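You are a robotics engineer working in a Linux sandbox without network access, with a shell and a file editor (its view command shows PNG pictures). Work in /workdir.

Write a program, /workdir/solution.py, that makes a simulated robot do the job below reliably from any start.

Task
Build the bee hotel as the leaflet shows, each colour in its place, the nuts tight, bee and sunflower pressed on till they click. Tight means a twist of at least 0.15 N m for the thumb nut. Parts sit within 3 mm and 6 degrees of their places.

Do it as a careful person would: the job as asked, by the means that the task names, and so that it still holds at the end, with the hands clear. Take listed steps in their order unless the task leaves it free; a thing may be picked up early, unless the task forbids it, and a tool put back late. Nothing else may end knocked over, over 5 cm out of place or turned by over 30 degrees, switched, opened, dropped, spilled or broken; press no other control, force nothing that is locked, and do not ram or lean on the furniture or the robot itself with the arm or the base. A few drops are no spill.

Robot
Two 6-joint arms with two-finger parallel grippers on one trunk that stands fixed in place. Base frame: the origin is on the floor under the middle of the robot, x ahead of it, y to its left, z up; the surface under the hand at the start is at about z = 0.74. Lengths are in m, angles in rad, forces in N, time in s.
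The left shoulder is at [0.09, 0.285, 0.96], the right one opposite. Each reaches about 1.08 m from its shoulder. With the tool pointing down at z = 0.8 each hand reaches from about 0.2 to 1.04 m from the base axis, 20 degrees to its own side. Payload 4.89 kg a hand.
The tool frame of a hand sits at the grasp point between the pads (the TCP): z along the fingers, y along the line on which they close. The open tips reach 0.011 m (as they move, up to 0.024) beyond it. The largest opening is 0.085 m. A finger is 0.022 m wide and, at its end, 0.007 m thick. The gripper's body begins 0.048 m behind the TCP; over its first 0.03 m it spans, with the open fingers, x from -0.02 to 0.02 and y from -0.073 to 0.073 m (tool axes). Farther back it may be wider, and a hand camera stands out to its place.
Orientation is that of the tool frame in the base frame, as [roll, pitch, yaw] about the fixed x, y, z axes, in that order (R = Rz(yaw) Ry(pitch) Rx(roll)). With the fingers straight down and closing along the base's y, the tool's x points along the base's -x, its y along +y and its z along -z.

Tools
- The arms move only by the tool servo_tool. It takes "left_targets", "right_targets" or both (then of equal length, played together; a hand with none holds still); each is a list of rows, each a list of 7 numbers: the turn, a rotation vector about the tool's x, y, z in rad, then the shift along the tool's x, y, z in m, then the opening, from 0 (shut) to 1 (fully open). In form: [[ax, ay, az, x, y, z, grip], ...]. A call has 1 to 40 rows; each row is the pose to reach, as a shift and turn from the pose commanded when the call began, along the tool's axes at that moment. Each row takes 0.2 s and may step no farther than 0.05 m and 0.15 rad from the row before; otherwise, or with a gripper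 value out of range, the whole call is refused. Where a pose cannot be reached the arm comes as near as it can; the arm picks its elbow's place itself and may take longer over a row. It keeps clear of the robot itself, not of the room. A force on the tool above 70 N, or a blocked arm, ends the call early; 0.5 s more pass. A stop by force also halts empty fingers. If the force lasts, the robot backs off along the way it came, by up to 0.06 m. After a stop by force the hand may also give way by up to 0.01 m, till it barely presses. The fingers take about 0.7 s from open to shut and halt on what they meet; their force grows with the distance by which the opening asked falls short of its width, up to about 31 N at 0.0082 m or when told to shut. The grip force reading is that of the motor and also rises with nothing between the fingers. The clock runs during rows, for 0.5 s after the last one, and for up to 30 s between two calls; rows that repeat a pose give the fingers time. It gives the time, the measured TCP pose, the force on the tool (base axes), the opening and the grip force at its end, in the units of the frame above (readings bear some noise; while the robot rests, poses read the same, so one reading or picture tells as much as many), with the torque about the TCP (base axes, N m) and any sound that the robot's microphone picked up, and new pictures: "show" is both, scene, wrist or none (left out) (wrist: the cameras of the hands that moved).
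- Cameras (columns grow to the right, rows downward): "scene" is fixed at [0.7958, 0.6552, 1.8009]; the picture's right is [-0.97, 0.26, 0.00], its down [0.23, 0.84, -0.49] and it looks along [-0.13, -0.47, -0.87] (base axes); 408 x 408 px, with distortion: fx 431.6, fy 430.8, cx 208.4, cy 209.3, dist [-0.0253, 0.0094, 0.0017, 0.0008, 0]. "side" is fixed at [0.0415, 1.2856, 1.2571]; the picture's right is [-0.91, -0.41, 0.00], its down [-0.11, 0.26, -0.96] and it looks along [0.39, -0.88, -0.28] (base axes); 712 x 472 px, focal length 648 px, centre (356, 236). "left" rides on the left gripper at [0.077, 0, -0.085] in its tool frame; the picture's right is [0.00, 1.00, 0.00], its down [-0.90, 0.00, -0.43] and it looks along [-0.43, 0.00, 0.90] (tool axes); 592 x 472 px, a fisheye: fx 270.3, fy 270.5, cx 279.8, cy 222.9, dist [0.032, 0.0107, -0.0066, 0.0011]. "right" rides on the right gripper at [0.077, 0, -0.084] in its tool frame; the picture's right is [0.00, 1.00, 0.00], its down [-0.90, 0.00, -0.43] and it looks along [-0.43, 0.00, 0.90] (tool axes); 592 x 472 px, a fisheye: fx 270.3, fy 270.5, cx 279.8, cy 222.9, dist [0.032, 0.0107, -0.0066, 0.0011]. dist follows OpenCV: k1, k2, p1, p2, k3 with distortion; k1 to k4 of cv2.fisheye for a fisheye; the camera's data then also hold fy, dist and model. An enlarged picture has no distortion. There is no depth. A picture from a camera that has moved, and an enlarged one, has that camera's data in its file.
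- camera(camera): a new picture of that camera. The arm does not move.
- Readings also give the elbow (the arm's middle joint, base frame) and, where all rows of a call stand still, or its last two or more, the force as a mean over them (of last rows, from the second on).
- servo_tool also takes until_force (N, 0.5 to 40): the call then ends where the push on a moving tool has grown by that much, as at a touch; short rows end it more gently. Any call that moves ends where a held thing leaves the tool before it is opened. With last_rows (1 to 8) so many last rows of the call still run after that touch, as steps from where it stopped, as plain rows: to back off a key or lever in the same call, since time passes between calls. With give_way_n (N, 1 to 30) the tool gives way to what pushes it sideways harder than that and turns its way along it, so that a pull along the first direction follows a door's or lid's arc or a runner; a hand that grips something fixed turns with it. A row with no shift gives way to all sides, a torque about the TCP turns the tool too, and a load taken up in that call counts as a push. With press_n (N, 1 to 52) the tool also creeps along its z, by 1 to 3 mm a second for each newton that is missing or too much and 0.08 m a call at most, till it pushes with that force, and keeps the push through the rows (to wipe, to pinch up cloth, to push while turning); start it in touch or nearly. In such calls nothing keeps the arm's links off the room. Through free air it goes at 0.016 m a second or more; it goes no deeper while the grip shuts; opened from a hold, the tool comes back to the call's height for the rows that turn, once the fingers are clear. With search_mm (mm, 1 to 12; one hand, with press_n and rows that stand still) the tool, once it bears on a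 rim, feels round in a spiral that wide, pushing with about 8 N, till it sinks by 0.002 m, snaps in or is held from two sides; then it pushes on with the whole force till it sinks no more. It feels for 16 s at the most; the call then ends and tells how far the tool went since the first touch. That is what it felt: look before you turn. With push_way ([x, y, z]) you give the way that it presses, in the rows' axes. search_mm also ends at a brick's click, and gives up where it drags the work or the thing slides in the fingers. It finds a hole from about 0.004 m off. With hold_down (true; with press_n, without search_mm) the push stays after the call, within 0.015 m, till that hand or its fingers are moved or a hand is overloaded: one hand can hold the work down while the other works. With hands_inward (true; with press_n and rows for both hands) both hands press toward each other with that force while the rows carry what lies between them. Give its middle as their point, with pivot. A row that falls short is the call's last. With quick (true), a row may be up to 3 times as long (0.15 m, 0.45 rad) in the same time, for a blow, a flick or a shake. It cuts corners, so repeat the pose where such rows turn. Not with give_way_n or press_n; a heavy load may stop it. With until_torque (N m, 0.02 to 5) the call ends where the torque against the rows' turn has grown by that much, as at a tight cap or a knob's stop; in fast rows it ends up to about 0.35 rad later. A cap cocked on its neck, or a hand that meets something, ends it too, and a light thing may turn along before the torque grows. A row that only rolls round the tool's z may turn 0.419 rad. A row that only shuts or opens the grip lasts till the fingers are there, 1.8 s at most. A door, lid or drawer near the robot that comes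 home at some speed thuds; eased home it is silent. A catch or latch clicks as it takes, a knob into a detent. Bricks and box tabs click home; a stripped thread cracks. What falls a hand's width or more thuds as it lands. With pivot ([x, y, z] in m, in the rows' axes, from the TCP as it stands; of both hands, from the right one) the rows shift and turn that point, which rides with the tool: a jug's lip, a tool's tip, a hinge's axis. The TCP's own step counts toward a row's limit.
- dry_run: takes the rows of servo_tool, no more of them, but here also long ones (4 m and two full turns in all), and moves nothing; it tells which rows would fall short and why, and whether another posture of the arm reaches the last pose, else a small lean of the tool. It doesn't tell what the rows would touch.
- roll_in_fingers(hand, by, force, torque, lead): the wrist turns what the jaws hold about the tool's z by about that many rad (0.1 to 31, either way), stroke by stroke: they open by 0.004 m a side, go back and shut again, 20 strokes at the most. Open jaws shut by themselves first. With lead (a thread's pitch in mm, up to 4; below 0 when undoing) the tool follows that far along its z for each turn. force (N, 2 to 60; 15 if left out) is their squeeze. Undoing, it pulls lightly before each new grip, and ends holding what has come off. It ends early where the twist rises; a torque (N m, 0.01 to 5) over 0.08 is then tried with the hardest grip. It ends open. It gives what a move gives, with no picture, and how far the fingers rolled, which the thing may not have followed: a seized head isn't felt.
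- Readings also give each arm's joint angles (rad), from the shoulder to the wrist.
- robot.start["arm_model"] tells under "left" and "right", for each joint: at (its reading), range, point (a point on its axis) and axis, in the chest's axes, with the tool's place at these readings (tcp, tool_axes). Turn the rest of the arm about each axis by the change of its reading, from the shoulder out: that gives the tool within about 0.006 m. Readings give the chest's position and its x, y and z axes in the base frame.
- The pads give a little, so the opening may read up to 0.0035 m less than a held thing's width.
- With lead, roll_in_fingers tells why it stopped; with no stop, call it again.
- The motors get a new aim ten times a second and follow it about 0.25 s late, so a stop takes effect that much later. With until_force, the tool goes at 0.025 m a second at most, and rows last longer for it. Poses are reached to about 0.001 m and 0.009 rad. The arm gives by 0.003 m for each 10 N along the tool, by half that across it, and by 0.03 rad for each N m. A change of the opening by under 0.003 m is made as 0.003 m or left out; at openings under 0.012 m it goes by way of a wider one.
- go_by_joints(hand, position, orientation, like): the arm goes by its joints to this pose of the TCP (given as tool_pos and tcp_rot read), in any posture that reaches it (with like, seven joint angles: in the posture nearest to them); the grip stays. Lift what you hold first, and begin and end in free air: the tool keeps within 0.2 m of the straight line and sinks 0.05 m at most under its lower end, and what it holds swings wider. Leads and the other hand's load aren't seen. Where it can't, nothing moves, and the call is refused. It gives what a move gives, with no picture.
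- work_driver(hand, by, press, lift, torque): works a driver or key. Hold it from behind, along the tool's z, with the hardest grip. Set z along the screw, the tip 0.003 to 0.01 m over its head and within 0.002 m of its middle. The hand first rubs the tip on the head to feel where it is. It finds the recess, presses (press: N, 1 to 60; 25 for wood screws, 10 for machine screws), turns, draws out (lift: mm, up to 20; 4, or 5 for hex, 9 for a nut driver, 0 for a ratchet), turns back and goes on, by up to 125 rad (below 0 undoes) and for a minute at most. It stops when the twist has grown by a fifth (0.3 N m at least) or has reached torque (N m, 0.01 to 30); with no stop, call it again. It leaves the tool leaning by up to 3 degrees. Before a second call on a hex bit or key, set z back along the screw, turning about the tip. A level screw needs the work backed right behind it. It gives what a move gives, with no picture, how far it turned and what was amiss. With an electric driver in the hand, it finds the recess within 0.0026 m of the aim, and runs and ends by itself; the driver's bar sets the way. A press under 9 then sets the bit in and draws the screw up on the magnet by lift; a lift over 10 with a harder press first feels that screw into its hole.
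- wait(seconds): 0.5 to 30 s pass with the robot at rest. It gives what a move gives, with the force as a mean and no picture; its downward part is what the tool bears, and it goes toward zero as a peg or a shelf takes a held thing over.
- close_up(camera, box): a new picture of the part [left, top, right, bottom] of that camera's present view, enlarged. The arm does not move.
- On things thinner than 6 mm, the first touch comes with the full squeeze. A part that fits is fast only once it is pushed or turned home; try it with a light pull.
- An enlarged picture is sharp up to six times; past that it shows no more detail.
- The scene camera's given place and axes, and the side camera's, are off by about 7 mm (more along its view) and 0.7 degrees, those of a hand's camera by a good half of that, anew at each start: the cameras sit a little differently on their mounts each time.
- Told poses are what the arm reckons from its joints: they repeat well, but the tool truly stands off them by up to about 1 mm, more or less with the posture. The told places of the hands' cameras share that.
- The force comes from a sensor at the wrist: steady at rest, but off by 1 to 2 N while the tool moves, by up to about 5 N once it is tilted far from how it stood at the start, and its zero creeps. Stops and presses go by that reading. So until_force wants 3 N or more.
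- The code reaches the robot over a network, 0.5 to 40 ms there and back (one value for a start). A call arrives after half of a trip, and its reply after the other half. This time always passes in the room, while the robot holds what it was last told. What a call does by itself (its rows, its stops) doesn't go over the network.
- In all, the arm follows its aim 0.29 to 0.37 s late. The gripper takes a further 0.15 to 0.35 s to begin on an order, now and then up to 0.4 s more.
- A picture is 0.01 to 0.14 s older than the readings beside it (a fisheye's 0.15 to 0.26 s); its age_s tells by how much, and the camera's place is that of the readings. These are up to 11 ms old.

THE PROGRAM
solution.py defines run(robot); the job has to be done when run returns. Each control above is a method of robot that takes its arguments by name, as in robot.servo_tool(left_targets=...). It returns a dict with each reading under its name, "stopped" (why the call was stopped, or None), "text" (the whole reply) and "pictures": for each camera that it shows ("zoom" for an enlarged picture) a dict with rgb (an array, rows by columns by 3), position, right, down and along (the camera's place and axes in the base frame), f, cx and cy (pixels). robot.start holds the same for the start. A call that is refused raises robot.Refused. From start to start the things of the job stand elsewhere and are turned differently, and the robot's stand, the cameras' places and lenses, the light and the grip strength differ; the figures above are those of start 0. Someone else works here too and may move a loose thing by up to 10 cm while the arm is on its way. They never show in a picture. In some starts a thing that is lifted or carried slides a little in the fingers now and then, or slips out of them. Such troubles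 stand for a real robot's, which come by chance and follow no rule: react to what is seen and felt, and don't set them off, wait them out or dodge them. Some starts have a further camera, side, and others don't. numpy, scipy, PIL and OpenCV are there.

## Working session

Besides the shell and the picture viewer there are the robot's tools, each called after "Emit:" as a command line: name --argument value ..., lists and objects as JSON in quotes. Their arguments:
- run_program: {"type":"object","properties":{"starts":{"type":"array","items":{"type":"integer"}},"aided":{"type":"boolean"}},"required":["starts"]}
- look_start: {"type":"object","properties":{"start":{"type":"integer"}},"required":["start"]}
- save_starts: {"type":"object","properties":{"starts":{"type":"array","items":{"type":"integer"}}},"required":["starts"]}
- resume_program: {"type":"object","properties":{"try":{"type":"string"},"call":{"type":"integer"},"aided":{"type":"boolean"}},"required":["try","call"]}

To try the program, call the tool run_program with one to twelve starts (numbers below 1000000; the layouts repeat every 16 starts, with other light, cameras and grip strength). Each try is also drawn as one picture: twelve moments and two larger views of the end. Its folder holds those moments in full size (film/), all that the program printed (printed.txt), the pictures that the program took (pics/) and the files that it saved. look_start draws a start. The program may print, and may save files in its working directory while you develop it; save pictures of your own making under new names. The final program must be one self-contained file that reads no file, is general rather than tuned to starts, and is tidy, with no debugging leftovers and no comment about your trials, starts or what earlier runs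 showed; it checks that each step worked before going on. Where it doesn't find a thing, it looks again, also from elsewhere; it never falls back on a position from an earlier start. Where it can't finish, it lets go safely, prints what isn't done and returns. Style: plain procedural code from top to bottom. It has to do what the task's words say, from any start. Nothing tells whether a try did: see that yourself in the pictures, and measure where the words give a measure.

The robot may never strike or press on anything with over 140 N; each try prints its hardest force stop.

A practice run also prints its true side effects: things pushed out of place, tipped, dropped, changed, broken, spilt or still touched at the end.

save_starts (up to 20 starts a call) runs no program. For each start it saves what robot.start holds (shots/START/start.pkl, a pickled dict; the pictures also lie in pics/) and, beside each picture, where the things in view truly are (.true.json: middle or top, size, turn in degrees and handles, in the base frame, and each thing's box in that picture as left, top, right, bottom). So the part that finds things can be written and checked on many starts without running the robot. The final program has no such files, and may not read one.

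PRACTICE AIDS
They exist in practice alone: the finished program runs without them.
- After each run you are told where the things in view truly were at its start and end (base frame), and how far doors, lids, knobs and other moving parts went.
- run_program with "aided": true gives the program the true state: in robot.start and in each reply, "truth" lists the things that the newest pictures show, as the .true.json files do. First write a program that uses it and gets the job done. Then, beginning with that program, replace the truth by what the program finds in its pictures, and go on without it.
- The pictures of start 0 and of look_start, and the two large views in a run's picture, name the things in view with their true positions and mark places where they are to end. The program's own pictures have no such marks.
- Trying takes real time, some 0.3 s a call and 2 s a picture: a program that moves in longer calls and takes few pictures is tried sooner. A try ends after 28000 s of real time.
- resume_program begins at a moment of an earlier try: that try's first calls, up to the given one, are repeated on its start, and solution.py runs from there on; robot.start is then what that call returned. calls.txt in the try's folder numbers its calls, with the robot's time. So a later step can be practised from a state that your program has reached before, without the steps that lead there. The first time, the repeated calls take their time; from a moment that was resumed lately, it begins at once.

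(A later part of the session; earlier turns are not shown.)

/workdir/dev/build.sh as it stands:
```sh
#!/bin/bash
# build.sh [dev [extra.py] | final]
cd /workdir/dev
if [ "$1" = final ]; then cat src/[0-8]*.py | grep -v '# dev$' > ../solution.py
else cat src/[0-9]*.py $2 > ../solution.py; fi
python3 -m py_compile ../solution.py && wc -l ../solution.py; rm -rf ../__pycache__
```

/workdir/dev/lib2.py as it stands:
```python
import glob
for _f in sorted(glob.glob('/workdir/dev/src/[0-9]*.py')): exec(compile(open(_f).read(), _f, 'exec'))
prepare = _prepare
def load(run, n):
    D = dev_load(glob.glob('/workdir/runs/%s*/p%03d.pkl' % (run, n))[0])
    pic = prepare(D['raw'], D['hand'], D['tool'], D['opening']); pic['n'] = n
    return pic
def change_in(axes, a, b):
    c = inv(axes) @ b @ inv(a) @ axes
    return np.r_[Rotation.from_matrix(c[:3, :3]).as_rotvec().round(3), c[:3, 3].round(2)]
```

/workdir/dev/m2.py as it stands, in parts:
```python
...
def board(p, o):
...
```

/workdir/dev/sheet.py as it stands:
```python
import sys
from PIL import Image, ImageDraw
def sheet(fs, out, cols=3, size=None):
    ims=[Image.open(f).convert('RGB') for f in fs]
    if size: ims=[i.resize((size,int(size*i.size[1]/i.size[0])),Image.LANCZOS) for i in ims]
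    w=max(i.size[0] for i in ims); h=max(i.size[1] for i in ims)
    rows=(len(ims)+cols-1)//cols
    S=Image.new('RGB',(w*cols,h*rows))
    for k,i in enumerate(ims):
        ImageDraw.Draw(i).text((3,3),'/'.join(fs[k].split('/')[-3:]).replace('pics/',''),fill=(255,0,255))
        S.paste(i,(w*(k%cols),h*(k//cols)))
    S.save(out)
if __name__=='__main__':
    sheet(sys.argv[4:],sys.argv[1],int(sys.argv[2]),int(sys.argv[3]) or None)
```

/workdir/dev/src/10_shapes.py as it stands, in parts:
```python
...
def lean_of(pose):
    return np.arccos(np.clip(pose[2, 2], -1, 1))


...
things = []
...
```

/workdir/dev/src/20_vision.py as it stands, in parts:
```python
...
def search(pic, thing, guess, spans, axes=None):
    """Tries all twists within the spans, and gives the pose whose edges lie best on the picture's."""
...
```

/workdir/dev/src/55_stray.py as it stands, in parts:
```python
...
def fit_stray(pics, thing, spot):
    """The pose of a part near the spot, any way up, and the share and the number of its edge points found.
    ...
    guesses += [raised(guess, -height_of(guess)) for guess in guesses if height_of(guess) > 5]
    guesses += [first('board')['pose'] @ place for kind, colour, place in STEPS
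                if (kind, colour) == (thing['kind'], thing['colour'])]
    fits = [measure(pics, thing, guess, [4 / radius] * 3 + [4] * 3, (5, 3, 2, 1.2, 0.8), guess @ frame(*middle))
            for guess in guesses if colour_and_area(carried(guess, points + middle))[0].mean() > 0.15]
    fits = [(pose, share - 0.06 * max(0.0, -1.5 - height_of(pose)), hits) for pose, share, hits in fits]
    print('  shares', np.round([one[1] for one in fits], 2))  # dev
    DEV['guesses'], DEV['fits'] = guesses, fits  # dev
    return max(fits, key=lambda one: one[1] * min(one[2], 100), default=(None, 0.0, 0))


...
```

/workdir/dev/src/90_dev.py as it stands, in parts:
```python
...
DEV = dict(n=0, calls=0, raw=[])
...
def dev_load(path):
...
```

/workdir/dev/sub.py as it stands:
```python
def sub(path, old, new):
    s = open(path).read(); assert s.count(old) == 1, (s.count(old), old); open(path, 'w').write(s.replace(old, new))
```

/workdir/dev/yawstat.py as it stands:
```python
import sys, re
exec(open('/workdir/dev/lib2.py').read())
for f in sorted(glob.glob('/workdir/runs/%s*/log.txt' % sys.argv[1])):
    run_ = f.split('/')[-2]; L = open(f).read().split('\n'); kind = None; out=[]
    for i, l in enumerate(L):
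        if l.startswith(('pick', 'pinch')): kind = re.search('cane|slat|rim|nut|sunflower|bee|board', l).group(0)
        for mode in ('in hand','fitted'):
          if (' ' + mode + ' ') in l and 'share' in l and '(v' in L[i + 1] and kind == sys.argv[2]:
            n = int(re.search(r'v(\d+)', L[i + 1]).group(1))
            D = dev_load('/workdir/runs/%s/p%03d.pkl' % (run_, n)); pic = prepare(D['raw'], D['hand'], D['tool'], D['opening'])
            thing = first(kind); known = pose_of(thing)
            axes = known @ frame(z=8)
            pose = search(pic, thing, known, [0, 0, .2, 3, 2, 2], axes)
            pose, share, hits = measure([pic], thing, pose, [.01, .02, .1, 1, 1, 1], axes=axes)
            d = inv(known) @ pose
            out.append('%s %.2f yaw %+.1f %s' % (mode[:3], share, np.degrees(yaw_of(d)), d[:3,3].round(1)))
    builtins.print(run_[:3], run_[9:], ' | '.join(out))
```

```bash
cd /workdir; cat > dev/reg3.py <<'EOF'
import sys, re, time
exec(open('/workdir/dev/lib2.py').read())
cv2.setNumThreads(1)
print = lambda *a, **k: None
for f in sorted(glob.glob('/workdir/runs/%s*/ex*.pkl' % sys.argv[1])):
    E = pickle.load(open(f, 'rb')); run_ = f.split('/')[-2]
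    old = [l for l in open(f.rsplit('/', 1)[0] + '/log.txt') if '(x%03d ' % E['ns'][-1] in l]
    if not old or not re.search(sys.argv[2], run_ + old[0]): continue
    pics = []
    for n in E['ns']:
        D = dev_load('/workdir/runs/%s/p%03d.pkl' % (run_, n)); pic = prepare(D['raw'], D['hand'], D['tool'], D['opening']); pic['n'] = n; pics.append(pic)
    thing = things[E['at']]
    pose, share, hits = fit_stray(pics, thing, E['spot'])
    row = []
    for lo, hi in ((0, .8), (.8, 2.3), (2.3, 4)):
        c = [(s, h) for p, s, h in DEV['fits'] if lo <= lean_of(p) < hi]
        row.append('%.2f/%4d' % max(c, key=lambda x: x[0] * min(x[1], 100)) if c else '    -    ')
    builtins.print(run_, E['ns'][-1], thing['kind'], *row, flush=True)
EOF
export OMP_NUM_THREADS=1 OPENBLAS_NUM_THREADS=1; (python3 dev/reg3.py '026_start[03]' 'nut|bee' > /tmp/r3a.txt) & (python3 dev/reg3.py '026_start[17]' 'nut|bee'; python3 dev/reg3.py '027' 'nut|bee') > /tmp/r3b.txt; wait; cat /tmp/r3a.txt /tmp/r3b.txt
```

```text
026_start0 45 nut 0.74/ 255 0.38/ 223 0.91/ 402
026_start0 52 nut 0.62/ 226 0.96/ 378 0.59/ 258
026_start0 59 nut 0.99/ 345 0.50/ 215 0.65/ 285
026_start0 86 bee 0.93/ 373 0.58/ 219 0.53/ 217
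026_start0 119 bee 0.53/ 211 0.72/ 282 0.58/ 175
026_start0 126 bee 0.92/ 361 0.51/ 202 0.56/ 219
026_start0 145 nut 0.72/ 249 0.45/ 224 0.90/ 398
026_start0 152 nut 0.47/ 216 0.96/ 379 0.63/ 269
026_start0 159 nut 0.99/ 346 0.56/ 237 0.66/ 292
026_start3 45 nut 0.44/ 158 0.97/ 391 0.44/ 190
026_start3 52 nut 0.97/ 333 0.40/ 185 0.62/ 271
026_start3 79 bee 0.69/ 276 0.67/ 256 0.96/ 296
026_start3 97 bee 0.73/ 293 0.60/ 217 0.96/ 294
026_start3 104 bee 0.55/ 237 0.69/ 271 0.55/ 170
026_start3 111 bee 0.94/ 371 0.64/ 265 0.55/ 222
026_start3 137 bee 0.69/ 275 0.60/ 213 0.92/ 283
026_start3 144 bee 0.59/ 236 0.85/ 317 0.56/ 189
026_start3 151 bee 0.92/ 365 0.54/ 229 0.56/ 214
026_start3 170 nut 0.67/ 232 0.39/ 190 0.88/ 389
026_start3 177 nut 0.49/ 183 0.96/ 379 0.18/ 166
026_start3 184 nut 0.94/ 324 0.39/ 187 0.61/ 270
026_start12 45 nut 0.97/ 335 0.35/ 235 0.61/ 268
026_start12 72 bee 0.94/ 372 0.58/ 211 0.53/ 218
026_start12 98 bee 0.54/ 217 0.86/ 322 0.59/ 182
026_start12 105 bee 0.92/ 366 0.64/ 235 0.54/ 221
026_start12 124 nut 0.70/ 245 0.08/ 222 0.90/ 397
026_start12 131 nut 0.63/ 229 0.97/ 385 0.58/ 252
026_start12 138 nut 0.98/ 337 0.35/ 187 0.62/ 274
026_start7 45 nut 0.74/ 254 0.37/ 232 0.92/ 403
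026_start7 52 nut 0.59/ 219 0.98/ 391 0.59/ 249
026_start7 59 nut 0.99/ 347 0.47/ 216 0.62/ 274
026_start7 87 bee 0.60/ 239 0.88/ 329 0.60/ 200
026_start7 94 bee 0.95/ 376 0.62/ 225 0.54/ 213
026_start7 120 bee 0.94/ 378 0.62/ 221 0.58/ 222
026_start7 144 nut 0.59/ 216 0.99/ 397 0.54/ 234
026_start7 151 nut 0.98/ 344 0.47/ 193 0.63/ 277
027_start58 156 bee 0.94/ 374 0.59/ 204 0.53/ 210
027_start61 143 nut 0.49/ 202 0.10/ 165 0.67/ 311
027_start61 150 nut 0.57/ 203 0.61/ 285 0.59/ 252
027_start61 174 nut 0.71/ 278 0.40/ 156 0.46/ 232
027_start61 179 nut 0.24/  83 0.33/ 132 0.25/ 112
027_start61 184 nut 0.20/  71 0.24/ 120 0.17/  72
027_start61 204 nut 0.99/ 347 0.30/ 168 0.67/ 295
```

```bash
cd /workdir; python3 - <<'EOF'
import sys; sys.path.insert(0,'dev')
from sub import sub
p='dev/src/55_stray.py'
sub(p,"return max(fits, key=lambda one: one[1] * min(one[2], 100), default=(None, 0.0, 0))","return max(fits, key=lambda one: (one[1] - 0.015 * lean_of(one[0])) * min(one[2], 100), default=(None, 0.0, 0))")
sub(p,"""    The first guesses are the poses that keep it best within its colours, and its places on the board.\"\"\"""","""    The first guesses are the poses that keep it best within its colours, and its places on the board.
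    Of poses that fit about equally well, the more upright one is taken.\"\"\"""")
EOF
python3 dev/reg2.py '027_start59' rim | cut -c1-200; dev/build.sh final; python3 dev/lint.py; dev/build.sh dev
```

```text
start59 136 rim 0.76 -> 0.91 1484 [ 753.9 -169.8   90.2] moved 0.1 lean 0.16 good 13/65 19.0s
start59 143 rim 0.71 -> 0.86 1414 [579.6 149.1   7.4] moved 0.0 lean 0.00 good 2/36 11.3s
1841 ../solution.py
1944 ../solution.py
```

Emit:
run_program --starts '[62,63,64,65,66,67,68,69]'

```text
start 62: the program ran to its end; ended at 1231 s after 529 calls; force stops 0; side effects: none; picture: runs/028_start62/film.png
truly, at the start (base frame, m): hexagon back board middle [0.818, -0.165, 0.785], turned -79.0 degrees; brown bamboo cane middle [0.741, 0.26, 0.767], turned -4.0 degrees; beige bamboo cane middle [0.904, 0.213, 0.767], turned 107.0 degrees; green bamboo cane middle [0.569, 0.35, 0.767], turned -20.0 degrees; beige bamboo cane middle [0.645, 0.059, 0.767], turned -99.0 degrees; green bamboo cane middle [0.891, 0.094, 0.767], turned -61.0 degrees; beige bamboo cane middle [0.86, 0.003, 0.767], turned -88.0 degrees; green bamboo cane middle [0.624, -0.057, 0.767], turned -118.0 degrees; yellow wall slat middle [0.72, 0.084, 0.781], turned -90.0 degrees; yellow wall slat middle [0.762, 0.084, 0.781], turned -90.0 degrees; yellow wall slat middle [0.804, 0.084, 0.781], turned -90.0 degrees; white wall slat middle [0.776, -0.355, 0.781], turned -93.0 degrees; white wall slat middle [0.818, -0.357, 0.781], turned -93.0 degrees; white wall slat middle [0.86, -0.359, 0.781], turned -93.0 degrees; hexagon rim middle [0.782, -0.551, 0.747], turned 44.0 degrees; thumb nut middle [0.852, 0.186, 0.747], turned 91.0 degrees
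truly, at the end (base frame, m): hexagon back board middle [0.817, -0.164, 0.785], turned -79.0 degrees; brown bamboo cane middle [0.804, -0.167, 0.783], turned -52.0 degrees; beige bamboo cane middle [0.777, -0.157, 0.783], turned 74.0 degrees; green bamboo cane middle [0.833, -0.176, 0.783], turned 90.0 degrees; beige bamboo cane middle [0.81, -0.196, 0.783], turned -11.0 degrees; green bamboo cane middle [0.783, -0.186, 0.783], turned -50.0 degrees; beige bamboo cane middle [0.826, -0.148, 0.783], turned -33.0 degrees; green bamboo cane middle [0.799, -0.138, 0.783], turned 157.0 degrees; yellow wall slat middle [0.817, -0.231, 0.779], turned 11.0 degrees; yellow wall slat middle [0.854, -0.124, 0.779], turned 131.0 degrees; yellow wall slat middle [0.743, -0.146, 0.779], turned -109.0 degrees; white wall slat middle [0.866, -0.188, 0.779], turned 71.0 degrees; white wall slat middle [0.792, -0.103, 0.779], turned -169.0 degrees; white wall slat middle [0.756, -0.21, 0.779], turned -49.0 degrees; hexagon rim middle [0.805, -0.167, 0.819], turned -79.0 degrees; thumb nut middle [0.764, -0.121, 0.828], turned 27.0 degrees

start 63: the program ran to its end; ended at 1622 s after 707 calls; force stops 0; side effects: none; picture: runs/028_start63/film.png
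truly, at the start (base frame, m): hexagon back board middle [0.662, -0.106, 0.785], turned -85.0 degrees; brown bamboo cane middle [0.945, 0.151, 0.767], turned -70.0 degrees; beige bamboo cane middle [0.774, 0.028, 0.767], turned -83.0 degrees; green bamboo cane middle [0.707, 0.207, 0.767], turned -8.0 degrees; beige bamboo cane middle [0.857, 0.319, 0.767], turned -70.0 degrees; green bamboo cane middle [0.85, 0.04, 0.767], turned -27.0 degrees; beige bamboo cane middle [0.558, 0.313, 0.767], turned 147.0 degrees; green bamboo cane middle [0.874, 0.16, 0.767], turned 27.0 degrees; yellow wall slat middle [0.616, 0.1, 0.781], turned -90.0 degrees; yellow wall slat middle [0.658, 0.1, 0.781], turned -90.0 degrees; yellow wall slat middle [0.7, 0.1, 0.781], turned -90.0 degrees; white wall slat middle [0.699, -0.301, 0.781], turned -90.0 degrees; white wall slat middle [0.741, -0.301, 0.781], turned -90.0 degrees; white wall slat middle [0.783, -0.3, 0.781], turned -90.0 degrees; hexagon rim middle [0.852, -0.472, 0.747], turned 90.0 degrees; thumb nut middle [0.49, 0.072, 0.747], turned 85.0 degrees
truly, at the end (base frame, m): hexagon back board middle [0.659, -0.108, 0.785], turned -84.0 degrees; brown bamboo cane middle [0.646, -0.109, 0.783], turned -24.0 degrees; beige bamboo cane middle [0.67, -0.092, 0.783], turned 142.0 degrees; green bamboo cane middle [0.673, -0.121, 0.783], turned 154.0 degrees; beige bamboo cane middle [0.619, -0.097, 0.783], turned -97.0 degrees; green bamboo cane middle [0.643, -0.08, 0.783], turned -119.0 degrees; beige bamboo cane middle [0.649, -0.138, 0.783], turned -119.0 degrees; green bamboo cane middle [0.622, -0.126, 0.783], turned 104.0 degrees; yellow wall slat middle [0.652, -0.175, 0.779], turned 6.0 degrees; yellow wall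 slat middle [0.699, -0.071, 0.779], turned 126.0 degrees; yellow wall slat middle [0.586, -0.082, 0.779], turned -114.0 degrees; white wall slat middle [0.706, -0.136, 0.779], turned 66.0 degrees; white wall slat middle [0.64, -0.044, 0.779], turned -175.0 degrees; white wall slat middle [0.593, -0.147, 0.779], turned -54.0 degrees; hexagon rim middle [0.646, -0.109, 0.819], turned -84.0 degrees; thumb nut middle [0.707, -0.103, 0.828], turned -34.0 degrees

start 64: the program ran to its end; ended at 1566 s after 664 calls; force stops 0; side effects: none; picture: runs/028_start64/film.png
truly, at the start (base frame, m): hexagon back board middle [0.478, -0.015, 0.785], turned 99.0 degrees; brown bamboo cane middle [0.801, 0.171, 0.767], turned 94.0 degrees; beige bamboo cane middle [0.724, 0.496, 0.767], turned 24.0 degrees; green bamboo cane middle [0.839, 0.285, 0.767], turned -66.0 degrees; beige bamboo cane middle [0.705, 0.413, 0.767], turned 133.0 degrees; green bamboo cane middle [0.452, 0.12, 0.767], turned -70.0 degrees; beige bamboo cane middle [0.739, -0.07, 0.767], turned -67.0 degrees; green bamboo cane middle [0.647, 0.432, 0.767], turned 101.0 degrees; yellow wall slat middle [0.616, 0.15, 0.781], turned -90.0 degrees; yellow wall slat middle [0.658, 0.15, 0.781], turned -90.0 degrees; yellow wall slat middle [0.7, 0.15, 0.781], turned -90.0 degrees; white wall slat middle [0.598, -0.182, 0.781], turned -95.0 degrees; white wall slat middle [0.639, -0.185, 0.781], turned -95.0 degrees; white wall slat middle [0.681, -0.188, 0.781], turned -95.0 degrees; hexagon rim middle [0.889, -0.457, 0.747], turned -28.0 degrees; thumb nut middle [0.806, 0.11, 0.747], turned -76.0 degrees
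truly, at the end (base frame, m): hexagon back board middle [0.474, -0.018, 0.785], turned 97.0 degrees; brown bamboo cane middle [0.486, -0.017, 0.783], turned 91.0 degrees; beige bamboo cane middle [0.463, -0.035, 0.783], turned 46.0 degrees; green bamboo cane middle [0.509, 0.001, 0.783], turned 167.0 degrees; beige bamboo cane middle [0.482, 0.012, 0.783], turned 60.0 degrees; green bamboo cane middle [0.46, -0.006, 0.783], turned -53.0 degrees; beige bamboo cane middle [0.513, -0.028, 0.783], turned 75.0 degrees; green bamboo cane middle [0.49, -0.046, 0.783], turned 135.0 degrees; yellow wall slat middle [0.478, 0.048, 0.779], turned -173.0 degrees; yellow wall slat middle [0.434, -0.056, 0.779], turned -53.0 degrees; yellow wall slat middle [0.547, -0.042, 0.779], turned 67.0 degrees; white wall slat middle [0.426, 0.008, 0.779], turned -113.0 degrees; white wall slat middle [0.494, -0.082, 0.779], turned 8.0 degrees; white wall slat middle [0.538, 0.023, 0.779], turned 128.0 degrees; hexagon rim middle [0.486, -0.017, 0.819], turned 98.0 degrees; thumb nut middle [0.511, 0.04, 0.828], turned 158.0 degrees

start 65: the program ran to its end; ended at 1761 s after 732 calls; force stops 0; side effects: none; picture: runs/028_start65/film.png
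truly, at the start (base frame, m): hexagon back board middle [0.736, -0.084, 0.785], turned -108.0 degrees; brown bamboo cane middle [0.847, 0.102, 0.767], turned -25.0 degrees; beige bamboo cane middle [0.951, 0.268, 0.767], turned 29.0 degrees; green bamboo cane middle [0.807, 0.231, 0.767], turned -48.0 degrees; beige bamboo cane middle [0.724, 0.289, 0.767], turned -85.0 degrees; green bamboo cane middle [0.587, 0.101, 0.767], turned 112.0 degrees; beige bamboo cane middle [0.85, 0.279, 0.767], turned 94.0 degrees; green bamboo cane middle [0.788, 0.373, 0.767], turned 150.0 degrees; yellow wall slat middle [0.682, 0.11, 0.781], turned -90.0 degrees; yellow wall slat middle [0.724, 0.11, 0.781], turned -90.0 degrees; yellow wall slat middle [0.766, 0.11, 0.781], turned -90.0 degrees; white wall slat middle [0.719, -0.324, 0.781], turned -67.0 degrees; white wall slat middle [0.758, -0.308, 0.781], turned -67.0 degrees; white wall slat middle [0.797, -0.292, 0.781], turned -67.0 degrees; hexagon rim middle [0.909, -0.552, 0.747], turned 90.0 degrees; thumb nut middle [0.624, 0.251, 0.747], turned 99.0 degrees
truly, at the end (base frame, m): hexagon back board middle [0.737, -0.084, 0.785], turned -110.0 degrees; brown bamboo cane middle [0.724, -0.079, 0.783], turned -29.0 degrees; beige bamboo cane middle [0.706, -0.056, 0.783], turned -174.0 degrees; green bamboo cane middle [0.696, -0.084, 0.783], turned -62.0 degrees; beige bamboo cane middle [0.715, -0.107, 0.783], turned -14.0 degrees; green bamboo cane middle [0.743, -0.102, 0.783], turned 173.0 degrees; beige bamboo cane middle [0.754, -0.074, 0.783], turned -122.0 degrees; green bamboo cane middle [0.735, -0.052, 0.783], turned 50.0 degrees; yellow wall slat middle [0.702, -0.14, 0.779], turned -20.0 degrees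; yellow wall slat middle [0.789, -0.068, 0.779], turned 100.0 degrees; yellow wall slat middle [0.683, -0.029, 0.779], turned -140.0 degrees; white wall slat middle [0.766, -0.13, 0.779], turned 40.0 degrees; white wall slat middle [0.748, -0.018, 0.779], turned 160.0 degrees; white wall slat middle [0.66, -0.091, 0.779], turned -80.0 degrees; hexagon rim middle [0.725, -0.079, 0.819], turned -110.0 degrees; thumb nut middle [0.783, -0.1, 0.828], turned 151.0 degrees

start 66: the program ran to its end; ended at 1186 s after 522 calls; force stops 0; side effects: none; picture: runs/028_start66/film.png
truly, at the start (base frame, m): hexagon back board middle [0.627, -0.027, 0.785], turned 100.0 degrees; brown bamboo cane middle [0.758, 0.373, 0.767], turned 111.0 degrees; beige bamboo cane middle [0.856, 0.001, 0.767], turned -165.0 degrees; green bamboo cane middle [0.702, 0.364, 0.767], turned 78.0 degrees; beige bamboo cane middle [0.608, 0.141, 0.767], turned -85.0 degrees; green bamboo cane middle [0.671, 0.315, 0.767], turned -152.0 degrees; beige bamboo cane middle [0.868, 0.301, 0.767], turned 166.0 degrees; green bamboo cane middle [1.02, 0.231, 0.767], turned 73.0 degrees; yellow wall slat middle [0.726, 0.21, 0.781], turned -124.0 degrees; yellow wall slat middle [0.761, 0.186, 0.781], turned -124.0 degrees; yellow wall slat middle [0.795, 0.162, 0.781], turned -124.0 degrees; white wall slat middle [0.802, -0.2, 0.781], turned -88.0 degrees; white wall slat middle [0.844, -0.198, 0.781], turned -88.0 degrees; white wall slat middle [0.886, -0.197, 0.781], turned -88.0 degrees; hexagon rim middle [0.94, -0.418, 0.747], turned -24.0 degrees; thumb nut middle [0.929, 0.237, 0.747], turned 71.0 degrees
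truly, at the end (base frame, m): hexagon back board middle [0.629, -0.026, 0.785], turned 100.0 degrees; brown bamboo cane middle [0.641, -0.024, 0.783], turned 47.0 degrees; beige bamboo cane middle [0.619, -0.042, 0.783], turned -34.0 degrees; green bamboo cane middle [0.647, -0.052, 0.783], turned 119.0 degrees; beige bamboo cane middle [0.636, 0.005, 0.783], turned -151.0 degrees; green bamboo cane middle [0.614, -0.013, 0.783], turned 118.0 degrees; beige bamboo cane middle [0.669, -0.033, 0.783], turned 146.0 degrees; green bamboo cane middle [0.663, -0.005, 0.783], turned -52.0 degrees; yellow wall slat middle [0.63, 0.041, 0.779], turned -170.0 degrees; yellow wall slat middle [0.591, -0.065, 0.779], turned -50.0 degrees; yellow wall slat middle [0.703, -0.046, 0.779], turned 70.0 degrees; white wall slat middle [0.58, -0.001, 0.779], turned -110.0 degrees; white wall slat middle [0.653, -0.088, 0.779], turned 9.0 degrees; white wall slat middle [0.691, 0.019, 0.779], turned 130.0 degrees; hexagon rim middle [0.641, -0.024, 0.819], turned 100.0 degrees; thumb nut middle [0.663, 0.034, 0.828], turned -72.0 degrees

start 67: the program ran to its end; ended at 1211 s after 528 calls; force stops 0; side effects: none; picture: runs/028_start67/film.png
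truly, at the start (base frame, m): hexagon back board middle [0.542, -0.041, 0.785], turned 85.0 degrees; brown bamboo cane middle [0.673, 0.319, 0.767], turned -123.0 degrees; beige bamboo cane middle [0.645, 0.392, 0.767], turned -27.0 degrees; green bamboo cane middle [0.923, 0.225, 0.767], turned 161.0 degrees; beige bamboo cane middle [0.591, 0.113, 0.767], turned -25.0 degrees; green bamboo cane middle [0.577, 0.188, 0.767], turned -180.0 degrees; beige bamboo cane middle [0.44, 0.403, 0.767], turned -5.0 degrees; green bamboo cane middle [0.83, 0.374, 0.767], turned -25.0 degrees; yellow wall slat middle [0.667, 0.171, 0.781], turned -94.0 degrees; yellow wall slat middle [0.709, 0.168, 0.781], turned -94.0 degrees; yellow wall slat middle [0.751, 0.165, 0.781], turned -94.0 degrees; white wall slat middle [0.744, -0.135, 0.781], turned -76.0 degrees; white wall slat middle [0.785, -0.125, 0.781], turned -76.0 degrees; white wall slat middle [0.825, -0.114, 0.781], turned -76.0 degrees; hexagon rim middle [0.685, -0.447, 0.747], turned 6.0 degrees; thumb nut middle [0.808, 0.05, 0.747], turned 179.0 degrees
truly, at the end (base frame, m): hexagon back board middle [0.543, -0.043, 0.785], turned 83.0 degrees; brown bamboo cane middle [0.555, -0.045, 0.783], turned -100.0 degrees; beige bamboo cane middle [0.578, -0.062, 0.783], turned -76.0 degrees; green bamboo cane middle [0.582, -0.033, 0.783], turned 57.0 degrees; beige bamboo cane middle [0.529, -0.056, 0.783], turned -62.0 degrees; green bamboo cane middle [0.532, -0.027, 0.783], turned 155.0 degrees; beige bamboo cane middle [0.559, -0.015, 0.783], turned -117.0 degrees; green bamboo cane middle [0.552, -0.074, 0.783], turned 22.0 degrees; yellow wall slat middle [0.563, 0.021, 0.779], turned 173.0 degrees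; yellow wall slat middle [0.496, -0.07, 0.779], turned -67.0 degrees; yellow wall slat middle [0.608, -0.084, 0.779], turned 53.0 degrees; white wall slat middle [0.503, -0.005, 0.779], turned -127.0 degrees; white wall slat middle [0.548, -0.109, 0.779], turned -7.0 degrees; white wall slat middle [0.616, -0.018, 0.779], turned 113.0 degrees; hexagon rim middle [0.555, -0.044, 0.819], turned 83.0 degrees; thumb nut middle [0.58, -0.101, 0.828], turned -120.0 degrees

start 68: the program ran to its end; ended at 1555 s after 684 calls; force stops 0; side effects: none; picture: runs/028_start68/film.png
truly, at the start (base frame, m): hexagon back board middle [0.727, -0.211, 0.785], turned -97.0 degrees; brown bamboo cane middle [0.971, 0.182, 0.767], turned 155.0 degrees; beige bamboo cane middle [0.95, 0.049, 0.767], turned 178.0 degrees; green bamboo cane middle [0.882, -0.083, 0.767], turned 17.0 degrees; beige bamboo cane middle [0.637, 0.182, 0.767], turned 79.0 degrees; green bamboo cane middle [0.554, 0.016, 0.767], turned 138.0 degrees; beige bamboo cane middle [0.915, 0.097, 0.767], turned -22.0 degrees; green bamboo cane middle [0.824, 0.156, 0.767], turned 4.0 degrees; yellow wall slat middle [0.677, -0.003, 0.781], turned -78.0 degrees; yellow wall slat middle [0.718, 0.007, 0.781], turned -78.0 degrees; yellow wall slat middle [0.759, 0.016, 0.781], turned -78.0 degrees; white wall slat middle [0.621, -0.39, 0.781], turned -105.0 degrees; white wall slat middle [0.662, -0.4, 0.781], turned -105.0 degrees; white wall slat middle [0.702, -0.411, 0.781], turned -105.0 degrees; hexagon rim middle [0.871, -0.652, 0.747], turned -43.0 degrees; thumb nut middle [0.582, 0.139, 0.747], turned -22.0 degrees
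truly, at the end (base frame, m): hexagon back board middle [0.725, -0.211, 0.785], turned -97.0 degrees; brown bamboo cane middle [0.712, -0.209, 0.783], turned 134.0 degrees; beige bamboo cane middle [0.689, -0.192, 0.783], turned 170.0 degrees; green bamboo cane middle [0.686, -0.22, 0.783], turned 18.0 degrees; beige bamboo cane middle [0.708, -0.238, 0.783], turned 131.0 degrees; green bamboo cane middle [0.736, -0.227, 0.783], turned -154.0 degrees; beige bamboo cane middle [0.739, -0.198, 0.783], turned 47.0 degrees; green bamboo cane middle [0.716, -0.18, 0.783], turned -78.0 degrees; yellow wall slat middle [0.704, -0.274, 0.779], turned -7.0 degrees; yellow wall slat middle [0.773, -0.184, 0.779], turned 113.0 degrees; yellow wall slat middle [0.659, -0.17, 0.779], turned -127.0 degrees; white wall slat middle [0.765, -0.248, 0.779], turned 53.0 degrees; white wall slat middle [0.721, -0.144, 0.779], turned 173.0 degrees; white wall slat middle [0.652, -0.234, 0.779], turned -67.0 degrees; hexagon rim middle [0.712, -0.209, 0.819], turned -97.0 degrees; thumb nut middle [0.773, -0.217, 0.828], turned 45.0 degrees

start 69: the program ran to its end; ended at 1171 s after 506 calls; force stops 0; side effects: none; picture: runs/028_start69/film.png
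truly, at the start (base frame, m): hexagon back board middle [0.779, -0.143, 0.785], turned -4.0 degrees; brown bamboo cane middle [0.777, 0.418, 0.767], turned 108.0 degrees; beige bamboo cane middle [0.618, 0.204, 0.767], turned -45.0 degrees; green bamboo cane middle [0.607, -0.042, 0.767], turned 104.0 degrees; beige bamboo cane middle [0.542, 0.066, 0.767], turned 50.0 degrees; green bamboo cane middle [0.732, 0.29, 0.767], turned -80.0 degrees; beige bamboo cane middle [0.497, 0.255, 0.767], turned -3.0 degrees; green bamboo cane middle [0.81, 0.166, 0.767], turned 19.0 degrees; yellow wall slat middle [0.621, 0.097, 0.781], turned -114.0 degrees; yellow wall slat middle [0.659, 0.079, 0.781], turned -114.0 degrees; yellow wall slat middle [0.697, 0.062, 0.781], turned -114.0 degrees; white wall slat middle [0.604, -0.358, 0.781], turned -69.0 degrees; white wall slat middle [0.643, -0.343, 0.781], turned -69.0 degrees; white wall slat middle [0.682, -0.327, 0.781], turned -69.0 degrees; hexagon rim middle [0.644, -0.601, 0.747], turned 156.0 degrees; thumb nut middle [0.644, -0.132, 0.747], turned -157.0 degrees
truly, at the end (base frame, m): hexagon back board middle [0.78, -0.143, 0.785], turned -4.0 degrees; brown bamboo cane middle [0.778, -0.156, 0.783], turned 60.0 degrees; beige bamboo cane middle [0.763, -0.18, 0.783], turned -64.0 degrees; green bamboo cane middle [0.795, -0.132, 0.783], turned -11.0 degrees; beige bamboo cane middle [0.766, -0.13, 0.783], turned 3.0 degrees; green bamboo cane middle [0.749, -0.154, 0.783], turned -74.0 degrees; beige bamboo cane middle [0.807, -0.158, 0.783], turned -51.0 degrees; green bamboo cane middle [0.791, -0.182, 0.783], turned 83.0 degrees; yellow wall slat middle [0.844, -0.16, 0.779], turned 86.0 degrees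; yellow wall slat middle [0.75, -0.098, 0.779], turned -154.0 degrees; yellow wall slat middle [0.742, -0.21, 0.779], turned -33.0 degrees; white wall slat middle [0.815, -0.102, 0.779], turned 146.0 degrees; white wall slat middle [0.713, -0.152, 0.779], turned -94.0 degrees; white wall slat middle [0.808, -0.215, 0.779], turned 27.0 degrees; hexagon rim middle [0.778, -0.156, 0.819], turned -4.0 degrees; thumb nut middle [0.724, -0.183, 0.828], turned -159.0 degrees
```

```bash
cd /workdir; for s in 62 63 64 65 66 67 68 69; do echo "== $s"; grep -E "^(Trouble|Stopped|pinch|drag|hand over|set down|draw|  examine|The |calibrated)|twists|heard" runs/028_start$s/log.txt | cut -c1-170; done; python3 dev/yawstat.py 028 bee; python3 dev/yawstat.py 028 sunflower
```

```text
== 62
calibrated right 6 [ 0.0031 -0.0021  0.001 ] [ 0.26  0.39 -5.52] [-0.001 -0.    -0.021 -2.059  0.735 -0.125] 0.068 0.33
calibrated left 6 [ 0.0032 -0.0023 -0.0065] [-2.87 -2.4  -4.6 ] [ 0.     0.     0.    -0.765  1.012 -0.721] 0.063 0.24
  twists [0.13 0.18 0.25 0.3 ] z -0.4
  twists [0.11 0.14 0.14 0.17 0.2  0.24 0.29] z -0.2
set down nut [628. -50. 739.]
  twists [0.16 0.2  0.26] z -0.8
    [call 506] heard: snap
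    [call 524] heard: snap
The bee hotel is built.
== 63
calibrated right 6 [0.0038 0.0011 0.0046] [-4.56  0.94  4.97] [ 0.    -0.    -0.011 -0.015  3.326 -0.902] 0.072 0.19
calibrated left 5 [0.006  0.0011 0.0012] [-1.02  2.08 14.12] [-0.    -0.    -0.003  0.762 -2.265 -0.001] 0.073 0.6
    [call 107] heard: thud
Trouble: the left hand was held up on its way: stopped in row 9 (left hand): the held thing left the tool; the commanded pose is now the measured one.
  examine beige cane share 0.99 hits 524 middle [812.  242.6  26.7] lean 0.00 up in part [-0. -0.  1.] (x060 call 147)
    [call 186] heard: thud
Trouble: the left hand was held up on its way: stopped in row 10 (left hand): the held thing left the tool; the commanded pose is now the measured one.
  examine green cane share 0.97 hits 514 middle [789.9   3.2  26.8] lean 0.00 up in part [-0. -0.  1.] (x089 call 227)
    [call 265] heard: thud
Trouble: the left hand was held up on its way: stopped in row 6 (left hand): the held thing left the tool; the commanded pose is now the measured one.
  examine yellow slat share 0.69 hits 263 middle [607.3  99.1  41.1] lean 0.23 up in part [ 0.   -0.22  0.97] (x119 call 306)
pinch yellow slat right 10.0 cost 5.8 tilt 0.23 after 0.00
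Trouble: the fallen yellow slat is not where it was.
  examine yellow slat share 0.88 hits 329 middle [614.2  99.1  40.2] lean 0.00 up in part [-0.  0.  1.] (x138 call 350)
  twists [0.13 0.23 0.29] z -0.0
  twists [0.16 0.18 0.21 0.2 ] z -0.3
  twists [0.14 0.17 0.22 0.25] z -1.8
    [call 685] heard: snap
    [call 702] heard: snap
The bee hotel is built.
== 64
calibrated right 6 [-0.0013 -0.0021  0.0096] [-0.4  -1.68 -2.42] [ 0.     0.     0.053  3.249  1.156 -0.417] 0.07 0.39
calibrated left 6 [-0.0038 -0.0008 -0.0019] [-0.93 -3.09 -2.18] [ 0.     0.     0.    -0.893  1.383 -0.44 ] 0.065 0.17
    [call 77] heard: thud
Trouble: the left hand was held up on its way: stopped in row 9 (left hand): the held thing left the tool; the commanded pose is now the measured one.
  examine beige cane share 0.98 hits 521 middle [664.4 343.6  27.2] lean 0.00 up in part [-0. -0.  1.] (x050 call 117)
Trouble: the right hand was held up on its way: stopped in row 20 (right hand): the held thing left the tool; the commanded pose is now the measured one.
  examine rim share 0.92 hits 1462 middle [556.4 -72.1  57.8] lean 0.73 up in part [0.33 0.58 0.75] (x132 call 359)
pinch rim right 32.0 cost 6.8 tilt 0.73 after 0.00
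set down rim [ 430. -300.  741.]
  examine rim share 0.84 hits 1375 middle [ 429.7 -299.8    7.9] lean 0.00 up in part [-0. -0.  1.] (x139 call 383)
  twists [0.15 0.16 0.22 0.26] z -0.5
  twists [0.12 0.15 0.16 0.2  0.22 0.26] z 0.2
  twists [0.13 0.18 0.19 0.11 0.22 0.28] z -0.6
    [call 642] heard: snap
    [call 659] heard: snap
The bee hotel is built.
== 65
calibrated right 6 [-0.0061  0.0045  0.006 ] [ 2.24 -0.31 -9.02] [-0.    -0.001 -0.006 -7.12  -3.934 -0.656] 0.073 0.53
calibrated left 6 [0.0053 0.0008 0.0064] [1.06 0.54 4.71] [-0.001 -0.     0.    -0.232  1.043 -0.515] 0.06 0.4
Trouble: the rim is not where it was.
  examine rim share 0.91 hits 1500 middle [ 962.2 -587.5    7.9] lean 0.00 up in part [-0. -0.  1.] (x110 call 300)
  twists [0.22 0.28] z -0.7
    [call 393] heard: thud
Trouble: the left hand was held up on its way: stopped in row 9 (left hand): the held thing left the tool; the commanded pose is now the measured one.
  examine nut share 0.99 hits 345 middle [831.5 150.7   7. ] lean 0.01 up in part [-0.01  0.    1.  ] (x144 call 434)
  twists [0.08 0.1  0.11 0.12 0.15 0.16 0.18 0.26] z -1.0
  twists [0.31 0.35] z 0.5
set down nut [578. 200. 739.]
Trouble: the right hand was held up on its way: stopped in row 5 (right hand): the held thing left the tool; the commanded pose is now the measured one.
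  examine nut share 0.92 hits 405 middle [616.1 170.1   7.7] lean 3.13 up in part [-0.    0.01 -1.  ] (x177 call 579)
pinch nut left 25.8 cost 56.6 tilt 0.80 after 2.36
set down nut [559. 228. 753.]
  examine nut share 0.96 hits 420 middle [549.4 227.4  13. ] lean 1.54 up in part [ 0.21 -0.98  0.03] (x184 call 602)
pinch nut right 25.8 cost 7.2 tilt 0.75 after 0.79
set down nut [ 578. -200.  744.]
  examine nut share 0.98 hits 339 middle [ 577.7 -200.5    7.5] lean 0.03 up in part [-0.02 -0.02  1.  ] (x191 call 625)
  twists [0.15 0.2  0.23] z 0.5
    [call 707] heard: snap
    [call 727] heard: snap
The bee hotel is built.
== 66
calibrated right 6 [-0.0039 -0.0023 -0.0016] [ 1.03 -1.58  8.7 ] [ 0.     0.001 -0.037 -2.632 -5.396 -0.566] 0.069 0.19
calibrated left 6 [ 0.002  -0.0004 -0.0024] [0.72 2.23 6.56] [ 0.     0.    -0.     0.191 -0.941 -0.585] 0.065 0.21
  twists [0.13 0.2  0.25 0.3 ] z -0.3
  twists [0.13 0.14 0.16 0.22 0.25] z -1.1
  twists [0.19 0.18 0.21 0.26] z -0.9
    [call 490] heard: snap
    [call 517] heard: snap
The bee hotel is built.
== 67
calibrated right 6 [ 0.0039 -0.0035  0.0008] [-1.37  0.43  0.71] [-0.001 -0.     0.026 -1.522 -1.752 -0.118] 0.072 0.33
calibrated left 6 [-0.0037 -0.0041  0.0037] [ 0.59 -1.57  0.25] [-0.     0.     0.    -1.145  1.31  -0.3  ] 0.065 0.51
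  twists [0.08 0.12 0.14 0.2  0.26 0.32] z -0.7
  twists [0.13 0.16 0.17 0.21 0.24] z -0.7
  twists [0.16 0.17 0.21 0.26] z 0.5
    [call 506] heard: snap
    [call 523] heard: snap
The bee hotel is built.
== 68
calibrated right 6 [-0.0021  0.0056 -0.0048] [ 3.22 -5.39 -0.41] [ 0.     0.    -0.025 -2.383 -1.928 -0.631] 0.07 0.17
calibrated left 6 [0.0011 0.0013 0.0028] [ 0.01 -1.83  1.89] [ 0.     0.001  0.002 -0.334 -1.139 -0.119] 0.055 0.39
Trouble: the rim is not where it was.
  examine rim share 0.92 hits 1512 middle [ 924.8 -569.3    7.6] lean 0.00 up in part [-0. -0.  1.] (x113 call 305)
  twists [0.15 0.2  0.24] z -0.1
Trouble: the left hand was held up on its way: stopped in row 5 (left hand): the held thing left the tool; the commanded pose is now the measured one.
  examine nut share 0.99 hits 348 middle [774.6 182.8   6.8] lean 0.01 up in part [-0.01 -0.01  1.  ] (x146 call 438)
  twists [0.09 0.09 0.13 0.15 0.17 0.17 0.05 0.19] z -0.0
  twists [0.26 0.3 ] z 0.5
set down nut [613. 175. 739.]
Trouble: the left hand was held up on its way: stopped in row 3 (left hand): the held thing left the tool; the commanded pose is now the measured one.
  examine nut share 0.98 hits 344 middle [826.8  78.    7. ] lean 0.01 up in part [-0.   -0.01  1.  ] (x176 call 567)
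set down nut [613. 175. 739.]
  twists [0.09 0.13 0.16 0.18 0.25 0.3 ] z -1.2
    [call 663] heard: snap
    [call 679] heard: snap
The bee hotel is built.
== 69
calibrated right 6 [-0.0027  0.0035 -0.0058] [3.56 0.55 1.29] [-0.    -0.     0.035  3.481  6.403 -1.113] 0.066 0.22
calibrated left 6 [-0.0058  0.0039 -0.0018] [ 1.37  0.51 -6.24] [ 0.001  0.     0.002  0.143 -0.503  0.348] 0.077 0.27
  twists [0.22 0.27] z -1.0
  twists [0.17 0.21 0.25] z 0.3
  twists [0.17 0.19 0.21 0.24] z -1.5
    [call 484] heard: snap
    [call 501] heard: snap
The bee hotel is built.
028 62 in  0.86 yaw -0.2 [-1.3  0.1 -0.8] | fit 0.91 yaw +0.0 [0.8 0.4 0.1]
028 63 in  1.00 yaw +0.0 [ 1.1  0.  -0.2] | fit 0.80 yaw -0.2 [-0.5  0.3 -0.7]
028 64 in  0.92 yaw -0.1 [-0.   0.2 -0.6] | fit 0.88 yaw +0.6 [0.4 0.1 0. ]
028 65 in  0.96 yaw -0.2 [ 0.4 -0.2 -0.3] | fit 0.94 yaw -0.2 [ 0.3 -0.4  0.8]
028 66 in  0.91 yaw +0.4 [-0.3 -0.9 -1.2] | in  0.87 yaw -0.0 [ 0.2 -0.  -0.1] | in  0.87 yaw -0.1 [-0.   0.  -0.1] | fit 0.89 yaw +0.2 [ 0.3 -0.1  0.8]
028 67 in  0.76 yaw +0.0 [-0.2  0.1 -0.7] | fit 0.89 yaw +0.3 [ 1.5 -0.   0.6]
028 68 in  1.00 yaw -0.3 [ 0.1 -0.1 -0.1] | fit 0.78 yaw +1.0 [ 0.6  0.1 -0.3]
028 69 in  0.96 yaw -0.3 [ 0.7  0.1 -0.7] | fit 0.83 yaw -1.1 [-0.3  0.1  0.4]
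028 62 in  1.00 yaw +0.2 [ 0.4 -0.3 -0. ] | fit 0.97 yaw -0.0 [-0.4  0.2  0. ]
028 63 in  1.00 yaw -0.5 [ 1.3 -1.7  0.2] | in  0.97 yaw -0.0 [-0.3 -0.2 -0.1] | fit 0.97 yaw +0.4 [-0.2  0.2  0.1]
028 64 in  1.00 yaw -0.1 [ 0.3 -0.5 -0.7] | in  1.00 yaw +0.1 [ 0.5  0.2 -0.3] | in  1.00 yaw -0.1 [-0.5 -0.2  0.4] | in  1.00 yaw +0.2 [-0.1  0.2 -0.1] | fit 0.97 yaw -0.2 [-0.4  0.1 -0. ]
028 65 in  1.00 yaw +0.1 [ 0.1 -0.1  0.4] | fit 0.93 yaw -0.2 [-0.4 -0.1 -0.3]
028 66 in  0.97 yaw -0.0 [-0.2 -0.2 -0.2] | fit 0.95 yaw -0.5 [ 0.5 -0.7 -0.4]
028 67 in  1.00 yaw +0.2 [-0.2 -0.2  0.1] | in  1.00 yaw -0.0 [-0.1 -0.   0. ] | in  1.00 yaw +0.0 [ 0.1  0.1 -0. ] | in  1.00 yaw +0.1 [-0.7 -0.6  0.4] | fit 0.95 yaw -0.2 [-1.2  0.7  0.1]
028 68 in  1.00 yaw -4.6 [ 0.7  0.2 -0.8] | fit 0.97 yaw -1.3 [-0.5 -0.5  0.1]
028 69 in  1.00 yaw -0.1 [-0.2  0.5  0.1] | fit 0.95 yaw +0.2 [-0.3  0.1 -0.1]
```

```bash
cd /workdir; ls runs/028_start62 | grep -v -E "^(p|v|state|x|ex)[0-9]"; ls runs/028_start62/film; python3 -c "
from PIL import Image
im=Image.open('runs/028_start62/film.png'); print(im.size)"; cat runs/028_start62/printed.txt | head
```

```text
calls.txt
film
film.png
log.txt
pics
printed.txt
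solution.py
00_0s.png
01_37s.png
02_83s.png
03_146s.png
04_203s.png
05_290s.png
06_407s.png
07_563s.png
08_778s.png
09_912s.png
10_1075s.png
11_1231s.png
(1280, 1000)
```

View /workdir/runs/028_start65/film.png

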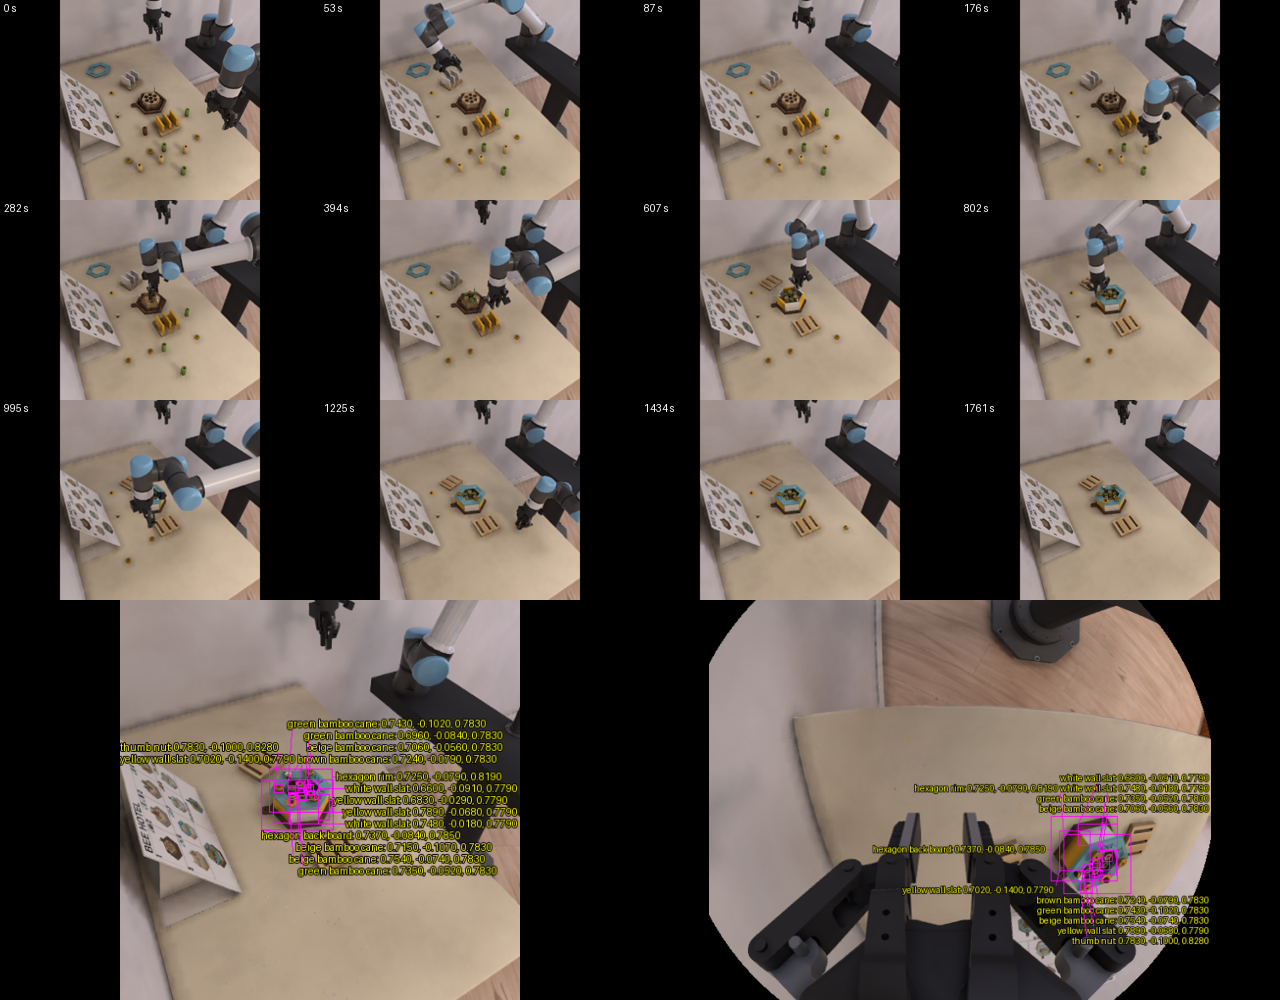

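```bash
cd /workdir; files=""; for s in 62 63 64 65 66 67 68 69; do n=$(grep -A1 "hotel share" runs/028_start$s/log.txt | grep -o "v[0-9]*" | tail -1); m=$(ls runs/028_start$s/v*.jpg | tail -1); files="$files runs/028_start$s/$n.jpg $m"; done; python3 dev/sheet.py pics/end28.png 4 360 $files; grep -h "idle" runs/028_start63/log.txt | cut -c1-150 | head -40; grep -h twists runs/02[478]*/log.txt | sed 's/  twists//' | awk '{print}' | column -c 200
```

```text
  stroke 4.6 h 6.1 z 6.4 idle 0.01 -> roll -1.90 T 0.04 z 5.4 [-0.8  1.2  7.3] 1118.8
  stroke 4.6 h 5.3 z 4.9 idle -0.01 -> roll -1.90 T 0.03 z 3.8 [-1.8 -1.   8.2] 1130.2
  stroke 4.6 h 4.6 z 4.7 idle -0.01 -> roll -1.91 T 0.02 z 3.7 [ 0.2 -3.4  5.8] 1141.2
  stroke 4.6 h 3.9 z 4.1 idle -0.01 -> roll -1.91 T 0.02 z 3.0 [-0.8 -1.9  6.7] 1153.0
  stroke 4.6 h 3.1 z 2.4 idle -0.01 -> roll -1.91 T 0.03 z 1.4 [-1.6 -2.8  6.9] 1164.2
  stroke 4.6 h 2.4 z 2.1 idle 0.00 -> roll -1.90 T 0.02 z 1.3 [-1.9  0.4  6.7] 1175.9
  stroke 4.6 h 1.7 z 2.1 idle 0.00 -> roll -1.90 T 0.01 z 1.5 [-1.   0.1  6.5] 1187.2
  stroke 4.6 h 0.9 z 0.5 idle -0.02    [call 519] stopped: stopped in row 12 (left hand): twist at
  stroke 4.6 h 6.0 z 6.0 idle 0.01 -> roll -1.90 T 0.03 z 5.1 [-1.4  1.5  8.2] 1269.3
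  stroke 4.6 h 5.3 z 5.6 idle 0.00 -> roll -1.90 T 0.02 z 4.9 [-1.3 -1.7  5.8] 1280.6
  stroke 4.6 h 4.6 z 4.5 idle -0.01 -> roll -1.90 T 0.02 z 3.8 [-2.3  0.1  7.3] 1292.0
  stroke 4.6 h 3.8 z 3.4 idle 0.00 -> roll -1.90 T 0.02 z 2.7 [-1.4  0.3  5.7] 1302.7
  stroke 4.6 h 3.1 z 2.8 idle -0.01 -> roll -1.91 T 0.02 z 2.0 [-1.3 -2.5  5.2] 1314.0
  stroke 4.6 h 2.4 z 2.2 idle 0.00 -> roll -1.91 T 0.02 z 1.3 [-0.9 -0.1  6.1] 1325.1
  stroke 4.6 h 1.6 z 1.5 idle 0.00 -> roll -1.91 T 0.02 z 0.7 [-1.1  2.6  6.7] 1336.5
  stroke 4.6 h 0.9 z 0.5 idle 0.00    [call 585] stopped: stopped in row 12 (left hand): twist at
  stroke 4.6 h 4.2 z 4.0 idle 0.01 -> roll -1.90 T 0.04 z 3.2 [-1.6 -1.9  6.6] 1421.4
  stroke 4.6 h 3.4 z 3.4 idle 0.00 -> roll -1.90 T 0.04 z 2.6 [-2.8 -4.8  8.5] 1432.7
  stroke 4.6 h 2.7 z 2.6 idle -0.01 -> roll -1.91 T 0.02 z 1.6 [-1.8 -1.   5.7] 1444.3
  stroke 4.6 h 2.0 z 1.8 idle 0.00 -> roll -1.90 T 0.03 z 0.9 [-3.1 -2.6  8.5] 1455.6
  stroke 4.6 h 1.3 z 1.4 idle -0.01 -> roll -1.91 T 0.03 z 0.4 [-0.9  0.5  4.8] 1467.2
  stroke 4.6 h 0.5 z 0.7 idle -0.02 -> roll -1.91 T 0.02 z -0.1 [ 1.9 -1.4  5.5] 1478.5
  stroke 4.6 h -0.2 z 0.2 idle -0.02 -> roll -1.90 T 0.02 z -0.9 [-1.5 -1.9  6.4] 1489.2
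  stroke 4.6 h -0.9 z -0.4 idle -0.01    [call 653] stopped: stopped in row 12 (right hand): twist atbash: column: command not found
```

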